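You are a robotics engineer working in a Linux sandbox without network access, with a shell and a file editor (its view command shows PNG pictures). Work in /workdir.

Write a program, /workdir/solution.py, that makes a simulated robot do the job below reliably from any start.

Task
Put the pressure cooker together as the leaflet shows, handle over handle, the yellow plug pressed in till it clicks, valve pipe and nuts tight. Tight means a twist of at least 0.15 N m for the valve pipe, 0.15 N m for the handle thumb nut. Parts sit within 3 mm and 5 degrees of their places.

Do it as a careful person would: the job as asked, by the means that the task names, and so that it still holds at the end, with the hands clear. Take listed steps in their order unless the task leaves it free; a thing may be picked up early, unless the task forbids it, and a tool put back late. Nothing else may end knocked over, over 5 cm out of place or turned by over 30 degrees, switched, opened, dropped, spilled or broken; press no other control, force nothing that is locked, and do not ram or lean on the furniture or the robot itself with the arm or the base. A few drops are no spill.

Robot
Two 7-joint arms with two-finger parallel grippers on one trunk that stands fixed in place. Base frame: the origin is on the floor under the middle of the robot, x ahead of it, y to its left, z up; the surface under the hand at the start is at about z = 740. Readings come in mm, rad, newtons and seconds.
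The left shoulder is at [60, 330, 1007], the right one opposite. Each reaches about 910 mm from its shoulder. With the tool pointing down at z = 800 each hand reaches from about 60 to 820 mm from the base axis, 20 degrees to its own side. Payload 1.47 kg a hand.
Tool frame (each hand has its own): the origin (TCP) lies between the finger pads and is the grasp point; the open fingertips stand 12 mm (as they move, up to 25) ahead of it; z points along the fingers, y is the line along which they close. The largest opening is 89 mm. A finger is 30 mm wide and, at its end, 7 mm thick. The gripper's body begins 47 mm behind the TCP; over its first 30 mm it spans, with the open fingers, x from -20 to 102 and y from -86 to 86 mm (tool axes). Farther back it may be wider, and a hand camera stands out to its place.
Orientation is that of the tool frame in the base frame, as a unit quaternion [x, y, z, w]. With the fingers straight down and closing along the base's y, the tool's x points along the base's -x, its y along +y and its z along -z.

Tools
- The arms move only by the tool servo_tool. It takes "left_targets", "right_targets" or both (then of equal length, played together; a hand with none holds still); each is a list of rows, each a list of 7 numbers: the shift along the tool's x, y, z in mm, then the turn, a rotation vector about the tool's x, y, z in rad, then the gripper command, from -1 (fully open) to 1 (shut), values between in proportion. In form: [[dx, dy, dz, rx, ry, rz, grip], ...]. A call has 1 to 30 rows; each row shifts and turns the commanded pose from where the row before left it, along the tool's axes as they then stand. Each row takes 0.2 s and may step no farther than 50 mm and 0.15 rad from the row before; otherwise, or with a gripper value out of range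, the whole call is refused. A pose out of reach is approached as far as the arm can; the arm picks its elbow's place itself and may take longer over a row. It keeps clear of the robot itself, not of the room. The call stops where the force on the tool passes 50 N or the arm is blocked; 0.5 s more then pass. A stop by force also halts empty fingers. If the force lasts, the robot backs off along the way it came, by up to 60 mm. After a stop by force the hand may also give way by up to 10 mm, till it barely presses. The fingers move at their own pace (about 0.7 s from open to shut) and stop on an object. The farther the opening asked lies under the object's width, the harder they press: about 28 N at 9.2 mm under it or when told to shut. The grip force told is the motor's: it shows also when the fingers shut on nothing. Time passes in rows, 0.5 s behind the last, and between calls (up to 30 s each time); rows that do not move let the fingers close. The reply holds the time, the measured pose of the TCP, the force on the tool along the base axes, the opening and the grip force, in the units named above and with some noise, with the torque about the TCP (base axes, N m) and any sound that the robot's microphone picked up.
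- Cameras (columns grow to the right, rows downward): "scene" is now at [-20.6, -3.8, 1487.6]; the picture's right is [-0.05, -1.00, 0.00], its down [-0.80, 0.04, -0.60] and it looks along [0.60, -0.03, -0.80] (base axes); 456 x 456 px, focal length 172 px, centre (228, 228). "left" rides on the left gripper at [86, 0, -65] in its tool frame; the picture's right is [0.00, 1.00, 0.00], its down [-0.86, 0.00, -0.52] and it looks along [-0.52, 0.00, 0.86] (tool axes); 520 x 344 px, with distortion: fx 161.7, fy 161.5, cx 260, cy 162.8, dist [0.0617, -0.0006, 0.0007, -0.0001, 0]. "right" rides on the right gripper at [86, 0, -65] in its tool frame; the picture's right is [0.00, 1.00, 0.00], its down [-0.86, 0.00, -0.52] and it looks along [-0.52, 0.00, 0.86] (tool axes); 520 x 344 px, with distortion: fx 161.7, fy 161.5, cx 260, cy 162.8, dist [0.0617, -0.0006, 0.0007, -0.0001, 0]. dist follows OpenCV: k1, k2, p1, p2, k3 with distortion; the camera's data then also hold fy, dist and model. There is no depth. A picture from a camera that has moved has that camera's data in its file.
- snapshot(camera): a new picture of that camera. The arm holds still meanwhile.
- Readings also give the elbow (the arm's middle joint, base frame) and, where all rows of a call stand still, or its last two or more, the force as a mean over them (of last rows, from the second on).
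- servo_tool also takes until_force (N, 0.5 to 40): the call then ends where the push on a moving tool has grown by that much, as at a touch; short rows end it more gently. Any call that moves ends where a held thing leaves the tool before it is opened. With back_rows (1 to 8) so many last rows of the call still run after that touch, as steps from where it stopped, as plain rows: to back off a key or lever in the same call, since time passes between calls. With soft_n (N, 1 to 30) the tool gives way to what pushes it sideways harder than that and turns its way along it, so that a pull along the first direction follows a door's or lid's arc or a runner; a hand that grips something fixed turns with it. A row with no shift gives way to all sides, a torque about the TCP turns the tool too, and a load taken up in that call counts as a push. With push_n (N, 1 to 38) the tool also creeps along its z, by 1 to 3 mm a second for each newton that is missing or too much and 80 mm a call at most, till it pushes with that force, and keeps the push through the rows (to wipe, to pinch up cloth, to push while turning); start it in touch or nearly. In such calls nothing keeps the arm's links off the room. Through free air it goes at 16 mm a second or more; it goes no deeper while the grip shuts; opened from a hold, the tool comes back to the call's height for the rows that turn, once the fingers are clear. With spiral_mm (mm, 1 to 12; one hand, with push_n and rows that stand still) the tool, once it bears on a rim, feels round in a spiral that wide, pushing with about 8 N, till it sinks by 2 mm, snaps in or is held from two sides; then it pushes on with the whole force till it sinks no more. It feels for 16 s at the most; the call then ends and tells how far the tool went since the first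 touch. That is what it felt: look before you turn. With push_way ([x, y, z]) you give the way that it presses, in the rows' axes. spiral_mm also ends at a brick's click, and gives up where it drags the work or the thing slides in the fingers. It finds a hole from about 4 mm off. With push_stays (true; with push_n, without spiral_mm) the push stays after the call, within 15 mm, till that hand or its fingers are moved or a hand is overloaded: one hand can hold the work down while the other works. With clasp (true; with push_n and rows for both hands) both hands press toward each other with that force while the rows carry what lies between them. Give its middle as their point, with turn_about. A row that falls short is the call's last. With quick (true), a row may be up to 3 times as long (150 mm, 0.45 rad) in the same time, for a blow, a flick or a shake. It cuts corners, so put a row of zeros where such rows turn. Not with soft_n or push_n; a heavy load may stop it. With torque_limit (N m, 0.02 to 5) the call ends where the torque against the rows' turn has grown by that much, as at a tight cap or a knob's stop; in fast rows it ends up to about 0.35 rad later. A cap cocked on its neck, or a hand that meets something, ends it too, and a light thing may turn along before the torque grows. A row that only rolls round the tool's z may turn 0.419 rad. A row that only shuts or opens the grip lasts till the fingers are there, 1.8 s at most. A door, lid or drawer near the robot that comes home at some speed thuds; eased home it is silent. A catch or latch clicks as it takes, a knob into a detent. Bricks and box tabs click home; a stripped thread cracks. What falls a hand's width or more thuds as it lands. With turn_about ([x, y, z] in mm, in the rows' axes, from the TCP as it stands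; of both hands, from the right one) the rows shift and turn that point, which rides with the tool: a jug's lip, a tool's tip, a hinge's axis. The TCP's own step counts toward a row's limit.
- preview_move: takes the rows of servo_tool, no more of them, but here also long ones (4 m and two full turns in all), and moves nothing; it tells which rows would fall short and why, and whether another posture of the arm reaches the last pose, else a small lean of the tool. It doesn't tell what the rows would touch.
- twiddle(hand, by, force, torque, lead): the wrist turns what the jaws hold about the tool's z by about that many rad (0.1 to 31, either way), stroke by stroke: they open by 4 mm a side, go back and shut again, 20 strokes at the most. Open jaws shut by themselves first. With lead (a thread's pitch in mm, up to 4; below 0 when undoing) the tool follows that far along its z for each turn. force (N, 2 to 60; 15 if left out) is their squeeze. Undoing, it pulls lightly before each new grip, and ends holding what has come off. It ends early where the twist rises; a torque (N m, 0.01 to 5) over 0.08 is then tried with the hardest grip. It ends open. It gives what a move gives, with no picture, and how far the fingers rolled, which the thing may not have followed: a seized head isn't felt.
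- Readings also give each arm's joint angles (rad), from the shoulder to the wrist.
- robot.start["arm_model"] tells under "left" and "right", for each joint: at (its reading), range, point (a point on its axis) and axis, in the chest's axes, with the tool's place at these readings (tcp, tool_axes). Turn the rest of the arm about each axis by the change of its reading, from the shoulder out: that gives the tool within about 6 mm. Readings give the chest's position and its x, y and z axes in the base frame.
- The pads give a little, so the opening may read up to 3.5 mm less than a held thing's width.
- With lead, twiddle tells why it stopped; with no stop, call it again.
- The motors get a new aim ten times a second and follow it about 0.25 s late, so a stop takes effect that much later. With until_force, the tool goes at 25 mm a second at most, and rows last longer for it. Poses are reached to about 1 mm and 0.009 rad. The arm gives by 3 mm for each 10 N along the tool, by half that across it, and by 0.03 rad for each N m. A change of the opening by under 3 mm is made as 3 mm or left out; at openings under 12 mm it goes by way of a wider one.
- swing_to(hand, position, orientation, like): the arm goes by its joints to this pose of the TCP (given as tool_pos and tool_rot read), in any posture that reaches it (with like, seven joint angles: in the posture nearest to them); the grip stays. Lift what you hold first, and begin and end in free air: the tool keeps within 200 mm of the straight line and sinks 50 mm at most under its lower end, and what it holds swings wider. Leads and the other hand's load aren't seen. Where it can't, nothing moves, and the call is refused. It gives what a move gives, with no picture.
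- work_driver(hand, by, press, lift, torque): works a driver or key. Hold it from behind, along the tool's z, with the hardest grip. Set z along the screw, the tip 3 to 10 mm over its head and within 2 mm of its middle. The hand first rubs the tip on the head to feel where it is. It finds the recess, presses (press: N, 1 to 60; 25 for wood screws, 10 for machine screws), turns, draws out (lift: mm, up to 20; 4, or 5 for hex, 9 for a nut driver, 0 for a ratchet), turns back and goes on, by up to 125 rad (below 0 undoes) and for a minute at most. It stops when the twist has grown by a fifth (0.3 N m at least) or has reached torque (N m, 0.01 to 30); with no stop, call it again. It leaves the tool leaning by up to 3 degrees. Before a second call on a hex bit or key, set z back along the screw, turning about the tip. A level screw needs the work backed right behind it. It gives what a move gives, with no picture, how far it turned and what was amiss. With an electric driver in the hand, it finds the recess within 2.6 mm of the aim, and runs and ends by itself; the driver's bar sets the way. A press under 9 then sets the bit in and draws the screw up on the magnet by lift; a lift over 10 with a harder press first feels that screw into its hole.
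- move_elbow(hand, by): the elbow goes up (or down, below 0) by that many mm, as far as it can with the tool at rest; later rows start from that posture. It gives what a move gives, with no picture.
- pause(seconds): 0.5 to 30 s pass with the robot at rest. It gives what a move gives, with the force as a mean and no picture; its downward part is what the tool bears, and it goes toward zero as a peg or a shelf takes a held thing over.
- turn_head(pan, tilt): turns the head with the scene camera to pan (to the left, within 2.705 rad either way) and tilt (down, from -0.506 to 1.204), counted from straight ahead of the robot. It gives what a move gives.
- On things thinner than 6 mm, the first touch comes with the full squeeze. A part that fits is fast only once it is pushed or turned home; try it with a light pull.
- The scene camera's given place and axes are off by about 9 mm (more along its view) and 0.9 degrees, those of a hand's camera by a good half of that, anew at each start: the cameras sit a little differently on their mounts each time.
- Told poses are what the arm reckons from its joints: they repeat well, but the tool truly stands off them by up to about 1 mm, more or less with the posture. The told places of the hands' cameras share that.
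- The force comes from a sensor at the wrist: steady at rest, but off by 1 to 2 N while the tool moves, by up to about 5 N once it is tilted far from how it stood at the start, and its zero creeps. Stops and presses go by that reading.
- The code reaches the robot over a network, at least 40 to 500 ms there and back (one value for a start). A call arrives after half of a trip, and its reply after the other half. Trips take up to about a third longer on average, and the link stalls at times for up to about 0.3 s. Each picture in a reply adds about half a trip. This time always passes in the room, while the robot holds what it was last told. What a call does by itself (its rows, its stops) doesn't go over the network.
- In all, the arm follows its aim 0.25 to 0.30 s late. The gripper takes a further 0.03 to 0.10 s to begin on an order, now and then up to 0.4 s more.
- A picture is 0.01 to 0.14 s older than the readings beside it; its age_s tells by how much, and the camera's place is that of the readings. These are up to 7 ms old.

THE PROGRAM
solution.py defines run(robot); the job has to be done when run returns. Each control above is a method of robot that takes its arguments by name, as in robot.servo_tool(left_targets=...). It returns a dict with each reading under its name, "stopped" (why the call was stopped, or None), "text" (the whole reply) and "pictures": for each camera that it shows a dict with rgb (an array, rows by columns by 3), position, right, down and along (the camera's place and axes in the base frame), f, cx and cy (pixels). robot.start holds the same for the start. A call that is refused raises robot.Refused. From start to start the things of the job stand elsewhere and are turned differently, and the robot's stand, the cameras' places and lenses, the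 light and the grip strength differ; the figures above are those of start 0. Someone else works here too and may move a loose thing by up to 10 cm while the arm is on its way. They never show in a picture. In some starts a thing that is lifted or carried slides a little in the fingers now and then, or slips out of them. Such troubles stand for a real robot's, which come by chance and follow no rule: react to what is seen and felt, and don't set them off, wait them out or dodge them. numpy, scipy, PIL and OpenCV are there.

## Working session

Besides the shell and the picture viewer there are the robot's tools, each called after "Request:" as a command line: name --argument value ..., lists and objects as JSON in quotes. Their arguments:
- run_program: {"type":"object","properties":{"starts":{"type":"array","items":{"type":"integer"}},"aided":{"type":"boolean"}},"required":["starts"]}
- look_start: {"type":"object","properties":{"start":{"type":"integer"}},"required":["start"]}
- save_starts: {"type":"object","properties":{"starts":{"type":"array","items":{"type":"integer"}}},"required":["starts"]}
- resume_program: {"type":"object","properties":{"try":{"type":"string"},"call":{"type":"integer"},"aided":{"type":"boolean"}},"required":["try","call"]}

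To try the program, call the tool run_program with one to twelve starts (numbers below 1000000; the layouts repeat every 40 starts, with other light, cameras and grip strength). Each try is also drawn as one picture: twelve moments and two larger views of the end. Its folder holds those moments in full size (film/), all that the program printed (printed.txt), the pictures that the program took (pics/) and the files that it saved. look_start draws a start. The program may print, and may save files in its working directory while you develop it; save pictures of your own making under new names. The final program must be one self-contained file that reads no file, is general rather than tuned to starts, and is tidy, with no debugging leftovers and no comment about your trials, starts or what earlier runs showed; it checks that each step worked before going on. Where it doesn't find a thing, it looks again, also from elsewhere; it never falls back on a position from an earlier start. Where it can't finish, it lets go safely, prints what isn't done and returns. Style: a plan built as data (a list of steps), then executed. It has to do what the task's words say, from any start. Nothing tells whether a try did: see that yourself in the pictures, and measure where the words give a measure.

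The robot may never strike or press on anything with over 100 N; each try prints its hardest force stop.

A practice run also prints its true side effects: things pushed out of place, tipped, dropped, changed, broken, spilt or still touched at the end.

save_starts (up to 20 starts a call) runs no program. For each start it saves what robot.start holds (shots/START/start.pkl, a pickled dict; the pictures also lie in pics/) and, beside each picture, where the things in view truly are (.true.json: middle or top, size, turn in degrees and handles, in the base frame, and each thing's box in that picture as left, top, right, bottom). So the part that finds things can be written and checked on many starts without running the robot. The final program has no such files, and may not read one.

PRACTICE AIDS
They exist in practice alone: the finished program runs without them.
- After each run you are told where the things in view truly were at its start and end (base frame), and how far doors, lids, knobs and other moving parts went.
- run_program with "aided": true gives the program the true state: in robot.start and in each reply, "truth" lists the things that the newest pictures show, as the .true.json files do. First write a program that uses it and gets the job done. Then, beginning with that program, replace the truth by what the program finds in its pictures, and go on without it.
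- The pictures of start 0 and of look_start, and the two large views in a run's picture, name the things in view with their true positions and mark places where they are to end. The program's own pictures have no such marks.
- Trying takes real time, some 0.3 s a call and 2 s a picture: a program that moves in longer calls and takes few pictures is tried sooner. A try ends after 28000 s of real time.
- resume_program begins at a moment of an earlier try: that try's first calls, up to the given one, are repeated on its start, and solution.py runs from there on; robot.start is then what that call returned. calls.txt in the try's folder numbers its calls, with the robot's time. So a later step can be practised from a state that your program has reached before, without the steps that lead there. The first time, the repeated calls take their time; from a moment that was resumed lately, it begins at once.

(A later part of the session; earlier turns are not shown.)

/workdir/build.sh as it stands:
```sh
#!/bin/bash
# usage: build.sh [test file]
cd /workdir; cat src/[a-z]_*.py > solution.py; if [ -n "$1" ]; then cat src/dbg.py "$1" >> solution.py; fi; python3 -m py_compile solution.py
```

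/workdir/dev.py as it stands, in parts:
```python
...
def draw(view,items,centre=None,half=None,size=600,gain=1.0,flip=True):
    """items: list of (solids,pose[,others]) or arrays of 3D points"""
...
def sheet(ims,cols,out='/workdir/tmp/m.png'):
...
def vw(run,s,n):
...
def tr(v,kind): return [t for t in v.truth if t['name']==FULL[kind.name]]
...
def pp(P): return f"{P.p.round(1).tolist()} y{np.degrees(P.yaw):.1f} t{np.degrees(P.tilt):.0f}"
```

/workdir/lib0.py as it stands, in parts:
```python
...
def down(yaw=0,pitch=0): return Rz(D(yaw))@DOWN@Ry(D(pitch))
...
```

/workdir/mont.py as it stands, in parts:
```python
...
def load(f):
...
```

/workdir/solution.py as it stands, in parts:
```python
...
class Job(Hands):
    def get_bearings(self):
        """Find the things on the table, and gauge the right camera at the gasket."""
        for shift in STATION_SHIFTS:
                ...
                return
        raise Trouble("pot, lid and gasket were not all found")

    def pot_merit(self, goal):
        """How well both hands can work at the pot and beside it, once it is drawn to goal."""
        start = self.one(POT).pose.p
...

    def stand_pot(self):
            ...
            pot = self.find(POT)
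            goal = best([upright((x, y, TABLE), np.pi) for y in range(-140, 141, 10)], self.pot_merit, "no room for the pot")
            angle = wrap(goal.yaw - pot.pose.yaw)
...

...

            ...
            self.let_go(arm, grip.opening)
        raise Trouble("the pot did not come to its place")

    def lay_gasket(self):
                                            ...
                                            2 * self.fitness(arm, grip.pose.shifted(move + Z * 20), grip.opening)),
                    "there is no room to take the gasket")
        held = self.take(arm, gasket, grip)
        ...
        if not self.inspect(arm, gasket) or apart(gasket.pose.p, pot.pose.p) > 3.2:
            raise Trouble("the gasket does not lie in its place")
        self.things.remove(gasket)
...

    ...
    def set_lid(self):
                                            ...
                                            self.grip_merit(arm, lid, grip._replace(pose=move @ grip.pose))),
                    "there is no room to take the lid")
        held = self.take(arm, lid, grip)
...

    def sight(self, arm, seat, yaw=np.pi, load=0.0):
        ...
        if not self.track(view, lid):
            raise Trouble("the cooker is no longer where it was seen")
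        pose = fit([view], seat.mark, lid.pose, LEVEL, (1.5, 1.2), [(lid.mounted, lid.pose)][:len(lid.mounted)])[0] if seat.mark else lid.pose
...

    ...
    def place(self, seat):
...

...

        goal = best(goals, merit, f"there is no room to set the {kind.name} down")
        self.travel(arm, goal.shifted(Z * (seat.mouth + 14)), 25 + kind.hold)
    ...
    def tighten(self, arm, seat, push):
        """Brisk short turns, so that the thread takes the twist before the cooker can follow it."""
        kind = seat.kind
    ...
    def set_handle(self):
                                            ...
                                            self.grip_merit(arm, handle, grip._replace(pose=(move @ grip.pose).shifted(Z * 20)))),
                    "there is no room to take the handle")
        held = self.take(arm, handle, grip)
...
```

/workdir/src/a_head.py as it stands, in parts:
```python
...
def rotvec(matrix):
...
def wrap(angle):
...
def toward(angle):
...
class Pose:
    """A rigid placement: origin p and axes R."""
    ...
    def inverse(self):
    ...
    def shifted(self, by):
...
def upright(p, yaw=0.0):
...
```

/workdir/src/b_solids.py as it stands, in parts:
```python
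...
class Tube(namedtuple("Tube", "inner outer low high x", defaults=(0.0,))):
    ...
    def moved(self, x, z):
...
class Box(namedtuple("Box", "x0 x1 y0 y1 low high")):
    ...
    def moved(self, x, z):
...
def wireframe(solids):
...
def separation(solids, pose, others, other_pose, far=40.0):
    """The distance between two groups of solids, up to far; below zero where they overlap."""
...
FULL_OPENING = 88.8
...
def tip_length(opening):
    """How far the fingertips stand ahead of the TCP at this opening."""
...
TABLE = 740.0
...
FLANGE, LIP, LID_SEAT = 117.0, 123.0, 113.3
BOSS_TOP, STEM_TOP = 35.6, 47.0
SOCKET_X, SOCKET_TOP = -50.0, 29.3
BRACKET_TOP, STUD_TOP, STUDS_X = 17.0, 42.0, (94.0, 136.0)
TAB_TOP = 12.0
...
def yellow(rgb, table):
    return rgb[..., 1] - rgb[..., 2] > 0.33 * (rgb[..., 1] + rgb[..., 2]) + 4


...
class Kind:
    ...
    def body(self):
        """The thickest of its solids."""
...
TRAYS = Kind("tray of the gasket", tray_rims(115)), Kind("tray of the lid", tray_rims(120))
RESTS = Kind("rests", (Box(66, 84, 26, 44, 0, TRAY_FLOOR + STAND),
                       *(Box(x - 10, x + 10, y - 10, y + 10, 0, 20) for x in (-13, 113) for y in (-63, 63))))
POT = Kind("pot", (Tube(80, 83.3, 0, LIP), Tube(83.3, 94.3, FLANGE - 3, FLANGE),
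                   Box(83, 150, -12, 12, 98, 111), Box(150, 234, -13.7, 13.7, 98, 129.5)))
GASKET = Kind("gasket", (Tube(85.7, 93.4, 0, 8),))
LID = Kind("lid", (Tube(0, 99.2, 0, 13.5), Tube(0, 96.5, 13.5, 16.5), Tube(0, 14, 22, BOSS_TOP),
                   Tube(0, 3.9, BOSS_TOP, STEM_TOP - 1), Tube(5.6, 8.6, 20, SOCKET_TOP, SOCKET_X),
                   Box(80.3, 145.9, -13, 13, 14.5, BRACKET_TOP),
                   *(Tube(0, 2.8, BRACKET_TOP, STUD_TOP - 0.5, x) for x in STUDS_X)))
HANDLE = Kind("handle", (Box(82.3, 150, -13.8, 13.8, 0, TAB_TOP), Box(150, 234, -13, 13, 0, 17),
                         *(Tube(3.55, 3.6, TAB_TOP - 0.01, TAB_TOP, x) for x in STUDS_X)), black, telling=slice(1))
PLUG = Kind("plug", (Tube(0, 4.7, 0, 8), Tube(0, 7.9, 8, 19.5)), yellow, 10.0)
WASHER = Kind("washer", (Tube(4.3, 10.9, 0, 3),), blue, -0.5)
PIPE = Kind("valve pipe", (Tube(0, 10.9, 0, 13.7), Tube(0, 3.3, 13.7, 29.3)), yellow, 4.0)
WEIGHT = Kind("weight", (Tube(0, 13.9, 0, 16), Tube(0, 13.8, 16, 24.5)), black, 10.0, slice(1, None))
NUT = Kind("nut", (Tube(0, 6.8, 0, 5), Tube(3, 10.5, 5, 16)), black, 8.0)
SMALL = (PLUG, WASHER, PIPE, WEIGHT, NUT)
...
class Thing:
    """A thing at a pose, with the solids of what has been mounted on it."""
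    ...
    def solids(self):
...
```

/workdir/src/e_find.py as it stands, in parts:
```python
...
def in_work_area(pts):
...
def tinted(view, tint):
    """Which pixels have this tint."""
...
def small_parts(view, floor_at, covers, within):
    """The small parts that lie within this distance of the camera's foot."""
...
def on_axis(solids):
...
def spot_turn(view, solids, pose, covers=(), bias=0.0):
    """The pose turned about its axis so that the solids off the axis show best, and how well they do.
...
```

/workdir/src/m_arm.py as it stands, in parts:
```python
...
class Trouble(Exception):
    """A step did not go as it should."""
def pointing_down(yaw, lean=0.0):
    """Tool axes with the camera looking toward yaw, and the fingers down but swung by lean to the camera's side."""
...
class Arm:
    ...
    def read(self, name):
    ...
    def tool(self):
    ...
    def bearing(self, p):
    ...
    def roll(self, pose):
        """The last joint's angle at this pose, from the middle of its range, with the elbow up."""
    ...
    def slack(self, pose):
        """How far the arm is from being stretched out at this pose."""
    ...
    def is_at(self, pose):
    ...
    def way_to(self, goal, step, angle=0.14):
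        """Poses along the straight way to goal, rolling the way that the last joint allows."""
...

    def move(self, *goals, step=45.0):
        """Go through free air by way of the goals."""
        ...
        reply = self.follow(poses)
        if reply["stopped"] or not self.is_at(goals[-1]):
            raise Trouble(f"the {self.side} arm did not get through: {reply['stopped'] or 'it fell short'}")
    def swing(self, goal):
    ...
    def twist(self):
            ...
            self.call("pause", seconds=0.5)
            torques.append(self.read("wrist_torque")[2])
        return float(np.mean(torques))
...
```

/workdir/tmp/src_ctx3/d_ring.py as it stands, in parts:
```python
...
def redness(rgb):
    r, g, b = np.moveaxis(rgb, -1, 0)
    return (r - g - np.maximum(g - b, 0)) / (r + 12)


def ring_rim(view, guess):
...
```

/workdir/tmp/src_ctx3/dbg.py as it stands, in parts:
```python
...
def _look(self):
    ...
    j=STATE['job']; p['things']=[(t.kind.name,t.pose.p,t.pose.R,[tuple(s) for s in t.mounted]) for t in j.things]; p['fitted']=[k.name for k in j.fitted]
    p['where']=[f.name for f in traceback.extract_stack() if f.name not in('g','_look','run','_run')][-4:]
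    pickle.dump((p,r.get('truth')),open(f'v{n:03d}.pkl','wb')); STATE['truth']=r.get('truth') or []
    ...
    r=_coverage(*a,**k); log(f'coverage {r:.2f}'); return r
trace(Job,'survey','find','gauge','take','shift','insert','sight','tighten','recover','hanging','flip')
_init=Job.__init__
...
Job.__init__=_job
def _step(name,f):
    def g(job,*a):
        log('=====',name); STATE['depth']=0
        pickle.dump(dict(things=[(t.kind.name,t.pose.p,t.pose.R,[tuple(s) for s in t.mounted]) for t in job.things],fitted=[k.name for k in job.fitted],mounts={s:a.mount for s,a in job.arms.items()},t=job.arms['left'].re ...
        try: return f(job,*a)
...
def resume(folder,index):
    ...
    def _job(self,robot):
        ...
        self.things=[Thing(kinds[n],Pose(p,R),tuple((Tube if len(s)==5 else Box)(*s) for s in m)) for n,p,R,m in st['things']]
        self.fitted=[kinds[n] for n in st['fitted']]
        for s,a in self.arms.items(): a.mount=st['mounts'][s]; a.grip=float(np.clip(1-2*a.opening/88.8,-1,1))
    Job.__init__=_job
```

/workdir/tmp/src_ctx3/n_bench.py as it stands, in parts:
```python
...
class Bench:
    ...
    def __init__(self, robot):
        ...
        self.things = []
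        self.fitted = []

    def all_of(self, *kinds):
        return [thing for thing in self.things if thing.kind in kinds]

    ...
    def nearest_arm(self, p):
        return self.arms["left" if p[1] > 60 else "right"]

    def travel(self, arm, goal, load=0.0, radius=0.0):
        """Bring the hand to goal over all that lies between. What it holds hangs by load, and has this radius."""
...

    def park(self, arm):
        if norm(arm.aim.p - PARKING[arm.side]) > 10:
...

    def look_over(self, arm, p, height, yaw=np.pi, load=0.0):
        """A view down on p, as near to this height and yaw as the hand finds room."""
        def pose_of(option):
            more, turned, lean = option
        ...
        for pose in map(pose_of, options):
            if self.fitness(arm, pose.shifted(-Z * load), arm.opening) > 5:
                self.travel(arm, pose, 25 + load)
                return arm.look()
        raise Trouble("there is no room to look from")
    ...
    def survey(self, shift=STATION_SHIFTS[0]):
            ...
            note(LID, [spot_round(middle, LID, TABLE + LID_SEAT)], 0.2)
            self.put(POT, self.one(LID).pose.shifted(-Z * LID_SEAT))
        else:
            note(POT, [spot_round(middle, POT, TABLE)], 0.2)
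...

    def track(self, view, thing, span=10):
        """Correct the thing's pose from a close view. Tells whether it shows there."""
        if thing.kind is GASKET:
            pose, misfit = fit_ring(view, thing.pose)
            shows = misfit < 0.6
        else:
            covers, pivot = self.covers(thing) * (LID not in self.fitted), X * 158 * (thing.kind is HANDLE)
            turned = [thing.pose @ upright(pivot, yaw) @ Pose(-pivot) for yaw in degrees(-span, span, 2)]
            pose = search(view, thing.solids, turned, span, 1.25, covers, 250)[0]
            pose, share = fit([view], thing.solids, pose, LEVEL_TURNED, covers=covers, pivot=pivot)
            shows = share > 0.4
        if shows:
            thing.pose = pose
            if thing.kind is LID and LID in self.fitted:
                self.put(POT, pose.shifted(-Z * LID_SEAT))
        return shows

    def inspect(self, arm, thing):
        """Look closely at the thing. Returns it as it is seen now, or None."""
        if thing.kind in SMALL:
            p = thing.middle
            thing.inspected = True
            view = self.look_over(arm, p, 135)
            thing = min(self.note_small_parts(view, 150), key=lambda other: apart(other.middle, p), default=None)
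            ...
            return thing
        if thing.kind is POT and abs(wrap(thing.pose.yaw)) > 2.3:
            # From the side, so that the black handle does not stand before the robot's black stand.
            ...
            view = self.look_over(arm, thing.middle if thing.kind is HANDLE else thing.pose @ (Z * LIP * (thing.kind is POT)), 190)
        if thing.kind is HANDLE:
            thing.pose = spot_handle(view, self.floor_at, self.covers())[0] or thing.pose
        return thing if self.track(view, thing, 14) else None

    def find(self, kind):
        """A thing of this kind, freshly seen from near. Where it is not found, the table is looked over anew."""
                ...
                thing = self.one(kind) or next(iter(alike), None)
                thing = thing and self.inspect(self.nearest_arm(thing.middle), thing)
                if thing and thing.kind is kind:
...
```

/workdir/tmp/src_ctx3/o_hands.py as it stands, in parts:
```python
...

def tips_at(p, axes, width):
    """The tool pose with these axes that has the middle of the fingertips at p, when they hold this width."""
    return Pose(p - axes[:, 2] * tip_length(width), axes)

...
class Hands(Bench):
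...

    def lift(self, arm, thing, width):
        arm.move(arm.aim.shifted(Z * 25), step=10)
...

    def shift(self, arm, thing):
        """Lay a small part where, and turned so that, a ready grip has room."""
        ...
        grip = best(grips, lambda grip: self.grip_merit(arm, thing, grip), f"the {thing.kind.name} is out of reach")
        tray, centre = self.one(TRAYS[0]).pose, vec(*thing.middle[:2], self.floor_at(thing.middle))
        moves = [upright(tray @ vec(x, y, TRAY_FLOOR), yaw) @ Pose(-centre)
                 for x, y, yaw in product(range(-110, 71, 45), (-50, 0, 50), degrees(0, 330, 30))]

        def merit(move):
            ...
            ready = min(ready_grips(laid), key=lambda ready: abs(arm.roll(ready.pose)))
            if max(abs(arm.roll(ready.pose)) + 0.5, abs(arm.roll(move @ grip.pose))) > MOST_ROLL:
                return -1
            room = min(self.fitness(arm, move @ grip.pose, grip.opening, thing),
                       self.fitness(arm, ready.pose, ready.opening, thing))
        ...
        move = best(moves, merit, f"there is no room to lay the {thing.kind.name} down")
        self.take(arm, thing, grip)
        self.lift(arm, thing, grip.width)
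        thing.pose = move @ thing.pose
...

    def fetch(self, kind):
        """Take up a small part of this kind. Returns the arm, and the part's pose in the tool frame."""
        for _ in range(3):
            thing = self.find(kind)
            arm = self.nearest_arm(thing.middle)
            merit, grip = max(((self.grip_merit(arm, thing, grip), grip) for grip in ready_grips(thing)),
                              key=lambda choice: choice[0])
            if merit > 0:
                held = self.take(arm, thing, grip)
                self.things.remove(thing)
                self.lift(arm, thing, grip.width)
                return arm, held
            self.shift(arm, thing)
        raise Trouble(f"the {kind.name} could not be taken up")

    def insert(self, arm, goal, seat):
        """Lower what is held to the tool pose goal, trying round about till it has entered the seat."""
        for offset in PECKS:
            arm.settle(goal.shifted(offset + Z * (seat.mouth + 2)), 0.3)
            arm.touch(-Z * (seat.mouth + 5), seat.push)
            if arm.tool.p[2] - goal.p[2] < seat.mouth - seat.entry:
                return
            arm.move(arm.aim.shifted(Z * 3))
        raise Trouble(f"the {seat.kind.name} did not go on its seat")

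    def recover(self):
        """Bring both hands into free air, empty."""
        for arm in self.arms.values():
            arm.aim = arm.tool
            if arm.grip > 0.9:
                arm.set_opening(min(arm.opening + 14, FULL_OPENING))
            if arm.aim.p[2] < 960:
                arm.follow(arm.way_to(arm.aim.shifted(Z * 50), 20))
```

```bash
cd /workdir && python3 - <<'EOF'
def sub(path,a,b,cnt=1):
    s=open(path).read(); assert a in s,(path,a); open(path,'w').write(s.replace(a,b,cnt))
def between(path,a,b,new):
    s=open(path).read(); i=s.index(a); j=s.index(b,i) if b else len(s); open(path,'w').write(s[:i]+new+s[j:])
P='src/n_bench.py'
sub(P,'''        self.fitted = []

''','''        self.fitted = []
        self.load = None

''')
between(P,'    def travel(','    def park(','''    def bulk(self, arm, pose):
        """How far the hand at pose, with what it holds, reaches below the TCP and sideways."""
        pts = np.array([vec(0, 0, -28 if pose.R[2, 2] < -0.85 else -50), vec(105, 0, 0)])
        if self.load and self.load.arm is arm:
            pts = np.r_[pts, (pose @ self.load.held) @ wireframe(self.load.thing.solids) - pose.p]
        return -pts[:, 2].min(), norm(pts[:, :2], axis=1).max()

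    def travel(self, arm, goal):
        """Bring the hand to goal over all that lies between."""
        for other in self.arms.values():
            if other is not arm and apart(other.aim.p, goal.p) < 480:
                self.park(other)
        start, level = arm.aim, TABLE + 60
        if apart(start.p, goal.p) < 25 and norm(rotvec(start.R.T @ goal.R)) < 0.15:
            return arm.move(goal)
        hang, radius = np.maximum(self.bulk(arm, start), self.bulk(arm, goal))
        pot = self.one(POT)
        if pot is None or any(from_path(pot.pose @ (X * x), start.p, goal.p) < reach + radius
                              for x, reach in ((0, 110), (150, 30), (220, 30))):
            level = 10 + max([TABLE + 130] + [(pose @ wireframe(solids))[:, 2].max() for solids, pose in self.covers()])
        up, over = (pose.shifted(Z * max(level + hang - pose.p[2], 0)) for pose in (start, goal))
        if not arm.follow(arm.way_through(up, over))["stopped"] and not arm.is_at(over):
            arm.move(arm.aim.shifted(Z * 60))
            arm.swing(over.shifted(Z * 60))
        if arm.readings["stopped"]:
            raise Trouble(f"the {arm.side} arm did not get through: {arm.readings['stopped']}")
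        if over.p[2] > goal.p[2] or not arm.is_at(goal):
            arm.move(goal)

''')
between(P,'    def look_over(','        def pose_of(','''    def look_over(self, arm, p, height, yaw=np.pi):
        """A view down on p, as near to this height and yaw as the hand finds room."""
''')
sub(P,'''            if self.fitness(arm, pose.shifted(-Z * load), arm.opening) > 5:
                self.travel(arm, pose, 25 + load)
''','''            if self.fitness(arm, pose.shifted(Z * (28 - self.bulk(arm, pose)[0])), arm.opening) > 5:
                self.travel(arm, pose)
''')
sub(P,'''            self.put(POT, self.one(LID).pose.shifted(-Z * LID_SEAT))
        else:''','''            self.one(POT).pose.p = self.one(LID).pose.p - Z * LID_SEAT
        else:''')
between(P,'    def track(','    def inspect(','''    def track(self, view, thing, span=10):
        """Correct the thing's pose from a close view. Tells whether it shows there."""
        covers = self.covers(thing) * (LID not in self.fitted)
        if thing.kind is GASKET:
            pose, misfit = fit_ring(view, thing.pose)
            shows = misfit < 0.6
        elif thing.kind is HANDLE:
            turned = [thing.pose @ upright(X * 158, yaw) @ Pose(-X * 158) for yaw in degrees(-span, span, 2)]
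            pose = search(view, thing.solids, turned, span, 1.25, covers, 250)[0]
            pose, share = fit([view], thing.solids, pose, LEVEL_TURNED, covers=covers, pivot=X * 158)
            shows = share > 0.4
        else:
            pose = search(view, on_axis(thing.solids), [thing.pose], span, 1.25, covers, 250)[0]
            pose, score = spot_turn(view, thing.solids, pose, covers, 0.06)
            pose, share = fit([view], thing.solids, pose, LEVEL_TURNED, covers=covers)
            shows = share > 0.35 and score > 0.1
        if shows:
            thing.pose = pose
            if thing.kind is LID and LID in self.fitted:
                self.one(POT).pose.p = pose.p - Z * LID_SEAT
        return shows

''')
between(P,'        if thing.kind is POT and abs(','        if thing.kind is HANDLE:\n            thing.pose = spot','''        if thing.kind is POT and abs(wrap(thing.pose.yaw)) > 2.4:
            # From the side, so that the black handle does not stand before the robot's black stand.
            yaw = np.copysign(np.pi / 2, arm.shoulder[1])
            view = self.look_over(arm, thing.pose @ vec(100, 0, LIP) - 45 * toward(yaw), 200, yaw)
        elif thing.kind is HANDLE:
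            view = self.look_over(arm, thing.middle, 190)
        else:
            view = self.look_over(arm, thing.pose @ vec(40 * (thing.kind is not GASKET), 0, LIP * (thing.kind is POT)), 200)
        self.view = view
''')
sub(P,'''    def find(self, kind):''','''    def find(self, kind, arm=None):''')
sub(P,'''self.inspect(self.nearest_arm(thing.middle), thing)''','''self.inspect(arm or self.nearest_arm(thing.middle), thing)''')
sub(P,'''        return self.arms["left" if p[1] > 60 else "right"]''','''        return self.arms["left" if p[1] > 170 else "right"]''')
sub(P,'''        self.load = None
''','''        self.load = None
        self.view = None
''')
A='src/m_arm.py'
between(A,'    def move(self','        if reply["stopped"] or not self.is_at(goals','''    def way_through(self, *goals, step=45.0):
        start, poses = self.aim, []
        for goal in goals:
            poses += self.way_to(goal, step)
            self.aim = goal
        self.aim = start
        return poses

    def move(self, *goals, step=45.0):
        """Go through free air by way of the goals."""
        reply = self.follow(self.way_through(*goals, step=step))
''')
H='src/o_hands.py'
between(H,'PECKS = ','\n\ndef tips_at','''PECKS = 24
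SPOTS = np.array([(x, y, 0) for x, y in product(np.arange(-4, 4.1, 0.2), repeat=2)])

Grip = namedtuple("Grip", "pose opening width")
Load = namedtuple("Load", "arm thing grip held")
''')
between(H,'    def lift(','    def shift(','''    def pick(self, arm, thing, grip):
        """Take the thing and lift it clear."""
        self.load = Load(arm, thing, grip, self.take(arm, thing, grip))
        self.things.remove(thing)
        arm.move(arm.aim.shifted(Z * 25), step=10)
        self.check_load()

    def is_held(self):
        return self.load.arm.opening > self.load.grip.width - 2.5

    def check_load(self):
        if not self.is_held():
            raise Trouble(f"the {self.load.thing.kind.name} slipped out of the fingers")

    def carry(self, pose):
        """Bring what is held to pose, and see how it lies in the fingers then."""
        arm, thing, grip, held = self.load
        self.travel(arm, pose @ held.inverse())
        self.check_load()
        self.regard(arm.look())

    def regard(self, view):
        pass

    def let_go(self, arm, opening):
        self.load = None
        arm.set_opening(opening)
        arm.move(arm.aim.shifted(Z * 30), step=15)

    def lay_down(self, pose):
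        """Set what is held down at pose."""
        arm, thing, grip, held = self.load
        self.travel(arm, (pose @ held.inverse()).shifted(Z * 15))
        arm.touch(-Z * 20, 3)
        self.things.append(Thing(thing.kind, pose))
        self.let_go(arm, grip.opening)

    def drag(self, thing, grips, goal):
        """Slide the thing to goal, by the best of the grips, which are given in its own frame."""
        start = thing.pose
        angle = wrap(goal.yaw - start.yaw)
        angles = [angle] + [angle - np.sign(angle) * 2 * np.pi] * (abs(angle) > 2.4)

        def way(angle, count):
            return [upright(start.p + share * (goal.p - start.p), start.yaw + share * angle)
                    for share in np.linspace(0, 1, count)]

        def merit(option):
            arm, grip, angle = option
            poses = [pose @ grip.pose for pose in way(angle, 9)]
            rolls = np.unwrap([arm.roll(pose) for pose in poses])
            room = min(20 * (MOST_ROLL - np.abs(rolls).max()), *(arm.slack(pose.shifted(Z * HOVER)) / 3 for pose in poses))
            return room if room < 0 else min(room, 12) + 6 * (grip.width > 20) + (arm is self.arms["right"])

        arm, grip, angle = best(list(product(self.arms.values(), grips, angles)), merit, f"the {thing.kind.name} is out of reach")
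        self.take(arm, thing, grip._replace(pose=start @ grip.pose))
        held = thing.pose.inverse() @ arm.aim
        arm.follow([pose @ held for pose in way(angle, int(max(apart(goal.p, start.p) / 10, abs(angle) / 0.06)) + 3)])
        end = arm.tool @ held.inverse()
        thing.pose = upright((*end.p[:2], start.p[2]), end.yaw)
        self.let_go(arm, grip.opening)

''')
between(H,'        self.take(arm, thing, grip)\n        self.lift','    def fetch(','''        self.pick(arm, thing, grip)
        self.lay_down(move @ thing.pose)

''')
between(H,'    def fetch(',None,'''    def fetch(self, kind):
        """Take up a small part of this kind."""
        for _ in range(4):
            thing = self.find(kind)
            arm = self.nearest_arm(thing.middle)
            merit, grip = max(((self.grip_merit(arm, thing, grip), grip) for grip in ready_grips(thing)),
                              key=lambda choice: choice[0])
            if merit > 0:
                return self.pick(arm, thing, grip)
            self.shift(arm, thing)
        raise Trouble(f"the {kind.name} could not be taken up")

    def insert(self, pose, seat):
        """Lower what is held to pose, trying the likeliest spots round about till it has entered the seat."""
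        arm, goal = self.load.arm, pose @ self.load.held.inverse()
        odds = np.exp(-norm(SPOTS, axis=1))
        height = seat.mouth + 6
        for _ in range(PECKS):
            arm.settle(goal.shifted(SPOTS[odds.argmax()] + Z * height), 0.3)
            arm.touch(-Z * (height + 3), seat.push)
            self.check_load()
            off = arm.tool.p - goal.p
            if off[2] < seat.mouth - seat.entry:
                return off[2]
            odds *= 1 - 0.95 * np.exp(-(norm(SPOTS[:, :2] - off[:2], axis=1) / seat.play) ** 4)
            height = max(off[2], seat.mouth) + 2.5
            arm.move(arm.aim.shifted(Z * (height - off[2])))
        raise Trouble(f"the {seat.kind.name} did not go on its seat")

    def recover(self):
        """Put back what is held, and bring both hands into free air."""
        for arm in self.arms.values():
            arm.aim = arm.tool
        if self.load and self.is_held() and not self.load.arm.touch(Z * 20, 12, 4):
            self.lay_down(self.load.thing.pose)
        self.load = None
        for arm in self.arms.values():
            if arm.grip > 0.9:
                arm.set_opening(min(arm.opening + 12, FULL_OPENING))
            if arm.aim.p[2] < 960:
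                arm.follow(arm.way_to(arm.aim.shifted(Z * 50), 20))
''')
EOF
cat > src/p_steps.py <<'EOF'

# ---------------------------------------------------------------- the steps

# Where a part goes: its origin in the frame of what takes it; how high over that it first meets the mark
# (the solids that take it); how far it must then sink to have entered, under what push and with what play.
Seat = namedtuple("Seat", "kind x z mouth entry push play mark", defaults=((),))
GASKET_SEAT = Seat(GASKET, 0, FLANGE, 6, 0, 3, 2.0)
RIM_SEAT = Seat(LID, 0, LID_SEAT, 12, 9, 5, 2.0)
PLUG_SEAT = Seat(PLUG, SOCKET_X, SOCKET_TOP - 8, 8, 2.5, 7, 0.8, LID.solids[4:5])
WASHER_SEAT = Seat(WASHER, 0, BOSS_TOP, 11.4, 6, 3, 0.55, LID.solids[2:4])
PIPE_SEAT = Seat(PIPE, 0, BOSS_TOP + 3, 8.4, 1.8, 3, 0.7, LID.solids[2:4])
WEIGHT_SEAT = Seat(WEIGHT, 0, BOSS_TOP + 16.7, 15.6, 10, 3, 0.7, (PIPE.body.moved(0, BOSS_TOP + 3),))
HANDLE_SEAT = Seat(HANDLE, 0, BRACKET_TOP, 25, 19, 4, 0.7)
NUT_SEATS = [Seat(NUT, x, BRACKET_TOP + TAB_TOP, 13, 1.2, 2.5, 0.7) for x in STUDS_X]
HANDLE_WAY = rad(120)
STROKE = 4.2


class Job(Hands):
    """The steps of the leaflet. Each looks first, so that it can be tried again after a mishap."""

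    def __init__(self, robot):
        super().__init__(robot)
        self.begun = []

    def get_bearings(self):
        """Find the things on the table, and gauge the right camera at the gasket."""
        for shift in STATION_SHIFTS:
            self.survey(shift)
            if self.one(RESTS) and self.one(POT):
                gasket = self.one(GASKET)
                gasket.pose = Pose(self.gauge(self.arms["right"], gasket.pose.p))
                return
        raise Trouble("pot, lid and gasket were not all found")

    def pot_merit(self, goal):
        """How well both hands can work at the pot and beside it, once it is drawn to goal."""
        start = self.one(POT).pose.p
        room = [separation(POT.solids[:1], goal, tray.kind.solids, tray.pose) for tray in self.all_of(*TRAYS)]
        room += [min(apart(thing.middle, goal.p) - 135, from_path(thing.middle, start, goal.p) - 100)
                 for thing in self.all_of(*SMALL)]
        room += [apart(thing.middle, goal @ (X * 220)) - 110 for thing in self.all_of(HANDLE)]
        room += [self.arms[side].slack(Pose(goal @ vec(x, 0, 240), pointing_down(np.pi)))
                 for side, x in (("left", 0), ("right", STUDS_X[1]))]
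        return 100 + min(25, *room) - 0.04 * abs(goal.p[1] + 20)

    def stand_pot(self):
        """Draw the pot to where both hands reach all of it."""
        x = max(540, self.one(TRAYS[0]).pose.p[0] - 105)
        grips = [Grip(Pose((185, 0, 128), pointing_down(yaw)), 60, 27.5) for yaw in (0, np.pi)]
        grips += [Grip(upright(np.zeros(3), at) @ Pose((87, 0, 127), pointing_down(yaw)), 50, 14.3)
                  for at in degrees(30, 330, 15) for yaw in (np.pi / 2, -np.pi / 2)]
        for _ in range(4):
            pot = self.find(POT)
            goal = best([upright((x, y, TABLE), HANDLE_WAY) for y in range(-160, 141, 10)], self.pot_merit, "no room for the pot")
            if (abs(pot.pose.p[0] - x) < 15 and abs(wrap(goal.yaw - pot.pose.yaw)) < rad(12)
                    and self.pot_merit(pot.pose) > self.pot_merit(goal) - 8):
                return
            self.drag(pot, grips, goal)
        raise Trouble("the pot did not come to its place")

    def lay_gasket(self):
        arm, pot = self.arms["right"], self.find(POT)
        gasket = self.find(GASKET)
        grips = [Grip(upright(gasket.pose.p, at) @ Pose((89.6, 0, 25.3), pointing_down(yaw)), 30, 8.3)
                 for at in degrees(0, 345, 15) for yaw in (np.pi / 2, -np.pi / 2)]
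        move = pot.pose.p + Z * FLANGE - gasket.pose.p
        grip = best(grips, lambda grip: min(self.grip_merit(arm, gasket, grip),
                                            2 * self.fitness(arm, grip.pose.shifted(move + Z * 20), grip.opening)),
                    "there is no room to take the gasket")
        self.pick(arm, gasket, grip)
        self.carry(gasket.pose.shifted(move + Z * 35))
        arm.settle((gasket.pose.shifted(move + Z * 12) @ self.load.held.inverse()))
        arm.touch(-Z * 14, 3)
        self.let_go(arm, 20)
        gasket.pose = Pose(pot.pose.p + Z * FLANGE)
        if not self.inspect(arm, gasket) or apart(gasket.pose.p, pot.pose.p) > 3.2:
            raise Trouble("the gasket does not lie in its place")
        self.fitted.append(GASKET)
        pot.mounted = (GASKET.body.moved(0, FLANGE),)

    def gauge_left(self):
        self.gauge(self.arms["left"], self.one(POT).pose.p + Z * FLANGE)

    def set_lid(self):
        arm = self.arms["left"]
        pot = self.find(POT, arm)
        lid = self.find(LID, arm)
        seat = pot.pose.shifted(Z * LID_SEAT)
        move = seat @ lid.pose.inverse()
        grips = [Grip(tips_at(lid.pose @ (Z * 23), pointing_down(yaw), 27.9), 50, 27.9) for yaw in degrees(0, 345, 15)]
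        grip = best(grips, lambda grip: min(self.grip_merit(arm, lid, grip),
                                            self.grip_merit(arm, lid, grip._replace(pose=move @ grip.pose))),
                    "there is no room to take the lid")
        self.pick(arm, lid, grip)
        self.carry(seat.shifted(Z * 36))
        self.insert(seat, RIM_SEAT)
        self.let_go(arm, 50)
        self.put(LID, seat)
        self.fitted.append(LID)

    def line_up(self):
        """Turn the lid till its bracket stands over the pot's handle."""
        grips = [Grip(tips_at(vec(122, 0, 10), pointing_down(yaw), 26), 46, 26) for yaw in (0, np.pi)]
        for _ in range(4):
            lid, pot = self.find(LID, self.arms["right"]), self.one(POT)
            pot.pose, score = spot_turn(self.view, POT.solids, pot.pose, self.covers(pot), 0.03)
            pot.pose = fit([self.view], POT.solids[2:], pot.pose, vec(0, 0, 0, 0, 0, 0.1), covers=self.covers(pot))[0]
            if abs(wrap(pot.pose.yaw - lid.pose.yaw)) < rad(2.5):
                return
            self.drag(lid, grips, upright(lid.pose.p, pot.pose.yaw))
        raise Trouble("the lid did not come round")

    def sight(self, arm, seat):
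        """Look down on the seat. Returns the pose that the part is to have there."""
        lid = self.one(LID)
        at = vec(np.mean(STUDS_X) if seat is HANDLE_SEAT else seat.x, 0, seat.z + seat.mouth)
        self.view = self.look_over(arm, lid.pose @ at, 135)
        if not self.track(self.view, lid):
            raise Trouble("the cooker is no longer where it was seen")
        pose = lid.pose
        if seat.mark:
            pose = fit([self.view], seat.mark, pose, LEVEL, (1.5, 1.2), [(lid.solids, pose)])[0]
        return pose @ Pose((seat.x, 0, seat.z))

    def bears(self, seat):
        """Whether the part shows on its seat, once it has been brought there."""
        if seat not in self.begun:
            return False
        lid = self.find(LID, self.arms["right"])
        return coverage(self.view, seat.kind, lid.pose @ Pose((seat.x, 0, seat.z))) > 0.65

    def mount(self, seat):
        self.fitted.append(seat.kind)
        self.one(LID).mounted += tuple(solid.moved(seat.x, seat.z) for solid in seat.kind.solids)

    def place(self, seat, roll=None):
        """Fetch a small part and set it on its seat, at about this roll of the wrist. Returns the arm, still holding it."""
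        kind = seat.kind
        self.fetch(kind)
        arm, held = self.load.arm, self.load.held
        p = self.sight(arm, seat).p

        def merit(pose):
            goal = pose @ held.inverse()
            room = self.fitness(arm, goal.shifted(Z * (seat.mouth + 10)), kind.width + 12)
            if goal.R[2, 2] > -0.8:
                return room if room < 0 else room + 1 + np.cos(arm.roll(goal))
            return room if room < 0 else room + 1 + np.cos(goal.yaw if roll is None else arm.roll(goal) - roll)

        pose = best([upright(p, yaw) for yaw in degrees(0, 350, 10)], merit, f"there is no room to set the {kind.name} down")
        self.carry(pose.shifted(Z * (seat.mouth + 14)))
        self.begun.append(seat)
        self.insert(pose, seat)
        return arm

    def put_on(self, seat):
        if not self.bears(seat):
            self.let_go(self.place(seat), seat.kind.width + 12)
            if not self.bears(seat):
                raise Trouble(f"the {seat.kind.name} is not on its seat")
        self.mount(seat)

    def press_home(self, seat):
        """Press with the shut fingers till the part clicks."""
        arm = self.arms["right"]
        pose = self.sight(arm, seat)
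        arm.set_opening(0)
        top = tips_at(pose @ (Z * seat.kind.height), pointing_down(np.pi), 0)
        self.travel(arm, top.shifted(Z * 14))
        arm.settle(arm.aim)
        arm.touch(-Z * 18, 4)
        arm.follow([arm.aim] * 12, push_n=37)
        arm.ease()
        proud = arm.tool.p[2] - top.p[2]
        self.let_go(arm, 40)
        if not arm.clicks and abs(proud) > 1:
            raise Trouble(f"the {seat.kind.name} did not click")

    def take_hold(self, seat, roll):
        """Shut the right hand from above on the part on its seat. Tells whether it is there."""
        arm, kind = self.arms["right"], seat.kind
        pose = self.sight(arm, seat)
        start = tips_at(pose @ (Z * kind.body.low + Z * 3), pointing_down(arm.bearing(pose.p) + np.pi - roll), kind.width)
        arm.set_opening(kind.width + 9)
        self.travel(arm, start.shifted(Z * 30))
        arm.settle(start)
        self.rest = arm.twist()
        arm.set_opening(0)
        if abs(arm.opening - kind.width) < 2.5:
            return True
        self.let_go(arm, kind.width + 12)
        return False

    def screw_down(self, seat, push):
        """Set the part on its thread, and turn it stroke by stroke till it is down."""
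        arm, kind = self.arms["right"], seat.kind
        if not (seat in self.begun and self.take_hold(seat, -STROKE / 2)):
            placer = self.place(seat, -STROKE / 2)
            if placer is not arm or arm.tool.R[2, 2] > -0.99:
                self.let_go(placer, kind.width + 12)
                if not self.take_hold(seat, -STROKE / 2):
                    raise Trouble(f"the {kind.name} is not on its thread")
        self.load = None
        lowest = (self.one(LID).pose @ (Z * (seat.z + kind.body.low + 3)))[2] + tip_length(kind.width)
        start = arm.tool
        for _ in range(20):
            stopped = arm.spin(STROKE / 2 - arm.roll(arm.aim), 0.2, torque_limit=0.08, push_n=push)["stopped"]
            arm.ease()
            arm.set_opening(kind.width + 9)
            if stopped:
                break
            start = start.shifted(Z * (max(arm.tool.p[2], lowest) - start.p[2]))
            arm.spin(arm.roll(start) - arm.roll(arm.aim), 0.4)
            arm.settle(start)
            arm.set_opening(0)
            if abs(arm.opening - kind.width) > 2.5:
                raise Trouble(f"the {kind.name} is not on its thread")
        else:
            raise Trouble(f"the {kind.name} did not come down its thread")
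        self.let_go(arm, kind.width + 9)

    def tighten(self, seat, push):
        """Brisk short turns, so that the thread takes the twist before the cooker can follow it."""
        arm, kind = self.arms["right"], seat.kind
        for angle in (0.36, 0.44, 0.52, 0.6):
            if not self.take_hold(seat, -0.3):
                raise Trouble(f"the {kind.name} is not on its thread")
            arm.follow([arm.aim] * 4, push_n=push)
            arm.spin(angle, angle / 1.9, push_n=push)
            twist = arm.read("wrist_torque")[2] - self.rest
            arm.ease()
            self.let_go(arm, kind.width + 12)
            if twist > 0.19:
                return self.mount(seat)
        raise Trouble(f"the {kind.name} did not get tight")

    def set_handle(self):
        arm = self.arms["left"]
        if not self.bears(HANDLE_SEAT):
            handle = self.find(HANDLE)
            move = self.one(LID).pose.shifted(Z * BRACKET_TOP) @ handle.pose.inverse()
            grips = [Grip(handle.pose @ tips_at(vec(x, 0, 2), pointing_down(yaw), 27.5), 46, 27.5)
                     for x in (122, 168) for yaw in (0, np.pi)]
            grip = best(grips, lambda grip: min(self.grip_merit(arm, handle, grip), self.grip_merit(
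                arm, handle, grip._replace(pose=(move @ grip.pose).shifted(Z * 20)))), "there is no room to take the handle")
            self.pick(arm, handle, grip)
            pose = self.sight(arm, HANDLE_SEAT)
            self.carry(pose.shifted(Z * 42))
            self.begun.append(HANDLE_SEAT)
            self.insert(pose, HANDLE_SEAT)
            self.let_go(arm, 46)
            if not self.bears(HANDLE_SEAT):
                raise Trouble("the handle is not on its seat")
        self.mount(HANDLE_SEAT)

    def square_handles(self):
        """Squeeze both handles between the fingers, so that one stands right over the other."""
        arm = self.arms["left"]
        lid = self.find(LID, self.arms["right"])
        poses = [lid.pose @ tips_at(vec(195, 0, -3), pointing_down(yaw), 28) for yaw in (0, np.pi)]
        pose = min(poses, key=lambda pose: abs(arm.roll(pose)))
        arm.set_opening(FULL_OPENING)
        self.travel(arm, pose.shifted(Z * 50))
        if arm.touch(-Z * 50, 5, 5):
            raise Trouble("the fingers met something on their way to the handles")
        arm.set_opening(0)
        width = arm.opening
        self.let_go(arm, 60)
        if abs(width - 27.5) > 2:
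            raise Trouble("the handles do not stand over each other")

    def clear_hands(self):
        for arm in self.arms.values():
            self.park(arm)
EOF
cat > src/z_plan.py <<'EOF'

# ---------------------------------------------------------------- the plan

PLAN = [
    ("find the things", Job.get_bearings),
    ("stand the pot within reach", Job.stand_pot),
    ("lay the gasket on the pot", Job.lay_gasket),
    ("gauge the left camera", Job.gauge_left),
    ("set the lid on", Job.set_lid),
    ("turn the lid's bracket over the pot's handle", Job.line_up),
    ("set the plug in its socket", Job.put_on, PLUG_SEAT),
    ("press the plug home", Job.press_home, PLUG_SEAT),
    ("put the washer on", Job.put_on, WASHER_SEAT),
    ("screw the valve pipe on", Job.screw_down, PIPE_SEAT, 8),
    ("tighten the valve pipe", Job.tighten, PIPE_SEAT, 8),
    ("turn the lid back over the pot's handle", Job.line_up),
    ("put the weight on", Job.put_on, WEIGHT_SEAT),
    ("put the lid handle on", Job.set_handle),
    ("screw the inner thumb nut on", Job.screw_down, NUT_SEATS[0], 3),
    ("tighten the inner thumb nut", Job.tighten, NUT_SEATS[0], 6),
    ("screw the outer thumb nut on", Job.screw_down, NUT_SEATS[1], 2),
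    ("tighten the outer thumb nut", Job.tighten, NUT_SEATS[1], 3),
    ("square handle over handle", Job.square_handles),
    ("take the hands away", Job.clear_hands),
]
TRIES = 4


def attempt(job, name, action, *details):
    """Carry out one step, trying again after a mishap. Tells whether it is done."""
    for _ in range(TRIES):
        try:
            action(job, *details)
            return True
        except (Trouble, job.refusal) as trouble:
            print(f"{name}: {trouble}")
        for remedy in (job.recover, job.recover):
            try:
                remedy()
                break
            except (Trouble, job.refusal) as trouble:
                print(f"while backing off: {trouble}")
    return False


def run(robot):
    job = Job(robot)
    job.refusal = robot.Refused
    for index, step in enumerate(PLAN):
        if not attempt(job, *step):
            attempt(job, *PLAN[-1])
            print("Not done:", "; ".join(name for name, *_ in PLAN[index:-1]))
            return
    print("The pressure cooker is put together.")
EOF
python3 - <<'EOF'
s=open('/workdir/src/dbg.py').read()
s=s.replace("trace(Job,'survey','find','gauge','take','shift','insert','sight','tighten','recover','hanging','flip')","trace(Job,'survey','find','gauge','take','shift','insert','sight','recover','take_hold','drag','lay_down','bears')\ntrace(Arm,'swing')\n_spot_turn=spot_turn\ndef spot_turn(*a,**k):\n    r=_spot_turn(*a,**k); log(f'spot_turn {np.degrees(r[0].yaw):.0f} score {r[1]:.2f}'); return r")
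s=s.replace("p['where']=","p['load']=j.load and (j.load.thing.kind.name,j.load.held.p,j.load.held.R); p['joints']=self.read('joint angles')\n    p['where']=")
s=s.replace("t=job.arms['left'].readings.get('t',0)),open","begun=[ALL_SEATS.index(s) for s in job.begun],t=job.arms['left'].readings.get('t',0)),open")
s=s.replace("def _step(","ALL_SEATS=[PLUG_SEAT,WASHER_SEAT,PIPE_SEAT,WEIGHT_SEAT,HANDLE_SEAT,*NUT_SEATS]\ndef _step(")
s=s.replace("        self.fitted=[kinds[n] for n in st['fitted']]\n","        self.fitted=[kinds[n] for n in st['fitted']]; self.begun=[ALL_SEATS[i] for i in st['begun']]\n")
open('/workdir/src/dbg.py','w').write(s)
EOF
cat tmp/x0.py; ./build.sh tmp/x0.py; python3 -c "
from dev import *
print([n for n in range(20,60) if os.path.exists(f'runs/028_start7/v{n:03d}.pkl') and any(t['name']=='valve pipe' and t['tilt']>45 for t in vw(28,7,n).truth) and 'inspect' in vw(28,7,n).p['where']])"
```

```text
[38, 42, 49, 53, 55]
```

```bash
cd /workdir && python3 -c "
from dev import *
ims=[]
for s,n in ((7,38),(7,42),(7,53)):
    v=vw(28,s,n); t=tr(v,PIPE)[0]; c=vec(*t['centre']); ims.append(draw(v,[],centre=c,half=32,size=330))
    m=tinted(v,yellow); keep=v.rgb.copy(); v.rgb=np.repeat(m[...,None]*255.,3,2).astype(np.float32); ims.append(draw(v,[],centre=c,half=32,size=330)); v.rgb=keep
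    u=v.project(c).round().astype(int)
    if n==42: print(v.rgb[u[1]-12:u[1]+13:2,u[0]].astype(int).tolist()); print(v.rgb[u[1],u[0]-14:u[0]+15:2].astype(int).tolist())
sheet(ims,4)"
```

```text
[[165, 142, 105], [149, 126, 75], [155, 132, 61], [215, 188, 93], [224, 195, 71], [255, 242, 124], [255, 255, 201], [255, 255, 226], [255, 255, 200], [250, 249, 159], [253, 250, 145], [255, 254, 150], [255, 255, 165]]
[[158, 138, 112], [146, 127, 105], [136, 118, 93], [139, 115, 72], [255, 230, 157], [255, 255, 206], [250, 247, 176], [255, 255, 201], [255, 250, 166], [255, 255, 184], [254, 255, 187], [255, 255, 198], [255, 233, 164], [154, 113, 35], [166, 132, 72]]
```

View /workdir/tmp/m.png

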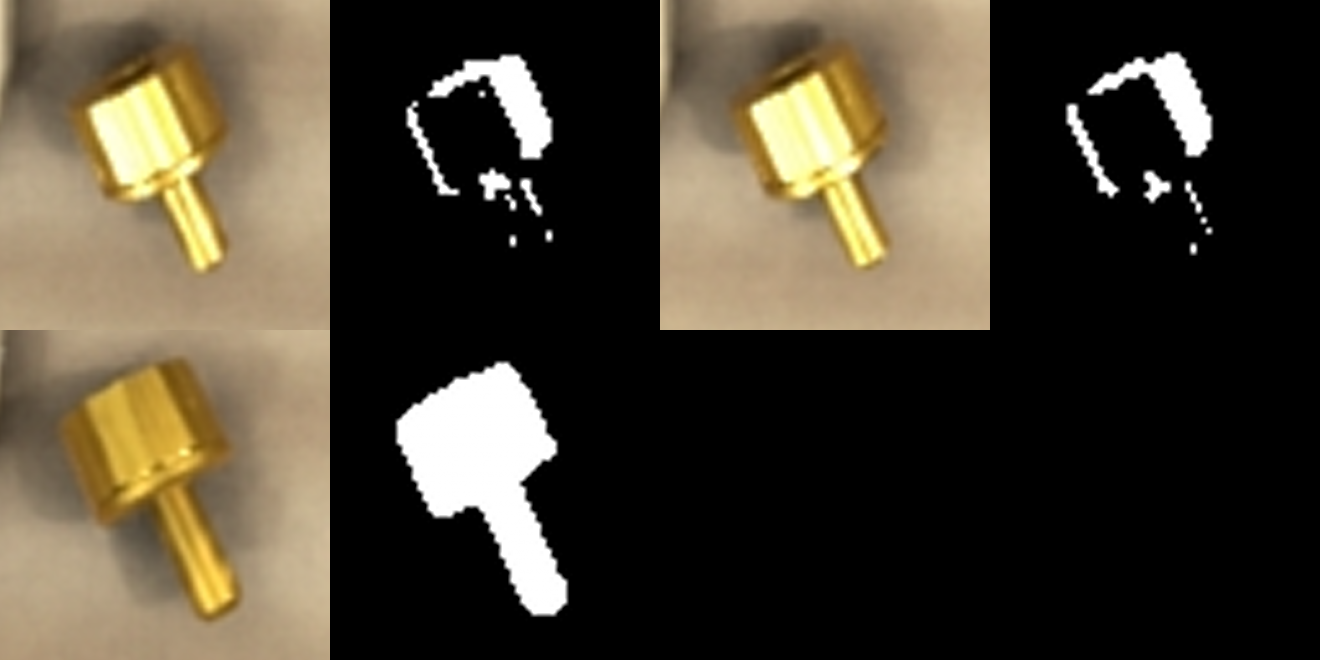

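```bash
cd /workdir && python3 - <<'EOF'
def sub(path,a,b,cnt=1):
    s=open(path).read(); assert a in s,(path,a); open(path,'w').write(s.replace(a,b,cnt))
sub('src/b_solids.py','''    return rgb[..., 1] - rgb[..., 2] > 0.33 * (rgb[..., 1] + rgb[..., 2]) + 4
''','''    r, g, b = np.moveaxis(rgb, -1, 0)
    glint = (g > 1.25 * table[1]) & (g - b > 2 * np.abs(r - g) + 26)
    return glint | (g - b > 0.33 * (g + b) + 4)
''')
EOF
cat > tmp/t13.py <<'EOF'
import sys; sys.path.insert(0,'/workdir')
from dev import *
ims=[]
for s,n in ((7,38),(7,42)):
    v=vw(28,s,n); t=tr(v,PIPE)[0]; c=vec(*t['centre']); print([(t.kind.name,pp(t.pose)) for t in small_parts(v,lambda p:744,[],150)])
    m=tinted(v,yellow); v.rgb=np.repeat(m[...,None]*255.,3,2).astype(np.float32); ims.append(draw(v,[],centre=c,half=32,size=200))
sheet(ims,2)
res=[]
for f in sorted(glob.glob('runs/02[5-8]_start*/v*.pkl')):
    p,t=pickle.load(open(f,'rb')); rgb=cv2.GaussianBlur(p['rgb'].astype(np.float32),(0,0),.7)
    v=View(p); on=in_work_area(v.ground(748)); tb=np.median(v.rgb[on],0) if on.any() else vec(1,1,1)
    new=yellow(rgb,tb); old=rgb[...,1]-rgb[...,2]>.33*(rgb[...,1]+rgb[...,2])+4
    near=cv2.dilate(old.astype(np.uint8),np.ones((17,17)))>0
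    res.append(((new&~near&on).sum(),f[5:],tb.tolist()))
res.sort(reverse=True); print(len(res)); [print(r) for r in res[:8]]; print(res[30],res[60])
EOF
python3 tmp/t13.py
```

```text
[('valve pipe', '[810.7, -200.4, 754.9] y30.0 t90')]
[('valve pipe', '[810.3, -200.5, 754.9] y30.0 t90')]
501
(np.int64(20), '027_start4/v036.pkl', [163.0, 142.0, 109.0])
(np.int64(7), '028_start13/v038.pkl', [153.0, 133.0, 103.0])
(np.int64(1), '028_start7/v013.pkl', [175.0, 158.0, 129.0])
(np.int64(1), '027_start3/v034.pkl', [127.0, 112.0, 89.0])
(np.int64(0), '028_start7/v087.pkl', [188.0, 168.0, 136.0])
(np.int64(0), '028_start7/v086.pkl', [187.0, 167.0, 133.0])
(np.int64(0), '028_start7/v085.pkl', [148.0, 133.0, 108.0])
(np.int64(0), '028_start7/v084.pkl', [180.0, 162.0, 131.0])
(np.int64(0), '028_start7/v061.pkl', [177.0, 158.0, 128.0]) (np.int64(0), '028_start7/v031.pkl', [172.0, 157.0, 132.0])
```

```bash
cd /workdir && python3 - <<'EOF'
def sub(path,a,b,cnt=1):
    s=open(path).read(); assert a in s,(path,a); open(path,'w').write(s.replace(a,b,cnt))
def between(path,a,b,new):
    s=open(path).read(); i=s.index(a); j=s.index(b,i) if b else len(s); open(path,'w').write(s[:i]+new+s[j:])
H='src/o_hands.py'
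between(H,'    def shift(','        tray, centre =','''    def best_grip(self, arm, thing, grips):
        """The grip that has most room, or None."""
        merits = [self.grip_merit(arm, thing, grip) for grip in grips]
        return grips[int(np.argmax(merits))] if max(merits, default=-1) > 0 else None

    def make_room(self, arm, thing):
        """Shift the part or, where the fingers do not get at it, one of its neighbours."""
        for other in sorted(self.all_of(*SMALL), key=lambda other: apart(other.middle, thing.middle))[:3]:
            other = other if other is thing else self.inspect(arm, other)
            grip = other and self.best_grip(arm, other, spare_grips(other))
            if grip:
                return self.shift(arm, other, grip)
        raise Trouble(f"the fingers do not get at the {thing.kind.name}")

    def shift(self, arm, thing, grip):
        """Lay a small part where, and turned so that, a ready grip has room."""
''')
sub(H,'''            if max(abs(arm.roll(ready.pose)) + 0.5, abs(arm.roll(move @ grip.pose))) > MOST_ROLL:
                return -1
''','''            if (max(abs(arm.roll(ready.pose)) + 0.5, abs(arm.roll(move @ grip.pose))) > MOST_ROLL
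                    or any(apart(other.middle, laid.middle) < 45 for other in self.all_of(*SMALL) if other is not thing)):
                return -1
''')
between(H,'            merit, grip = max(((self.grip_merit','        raise Trouble(f"the {kind.name} could not be taken up")','''            grip = self.best_grip(arm, thing, ready_grips(thing))
            if grip:
                return self.pick(arm, thing, grip)
            self.make_room(arm, thing)
''')
sub(H,'range(-110, 71, 45), (-50, 0, 50)','range(-120, 71, 38), (-66, -22, 22, 66)')
EOF
./build.sh tmp/x0.py
```

```text
(no output)
```

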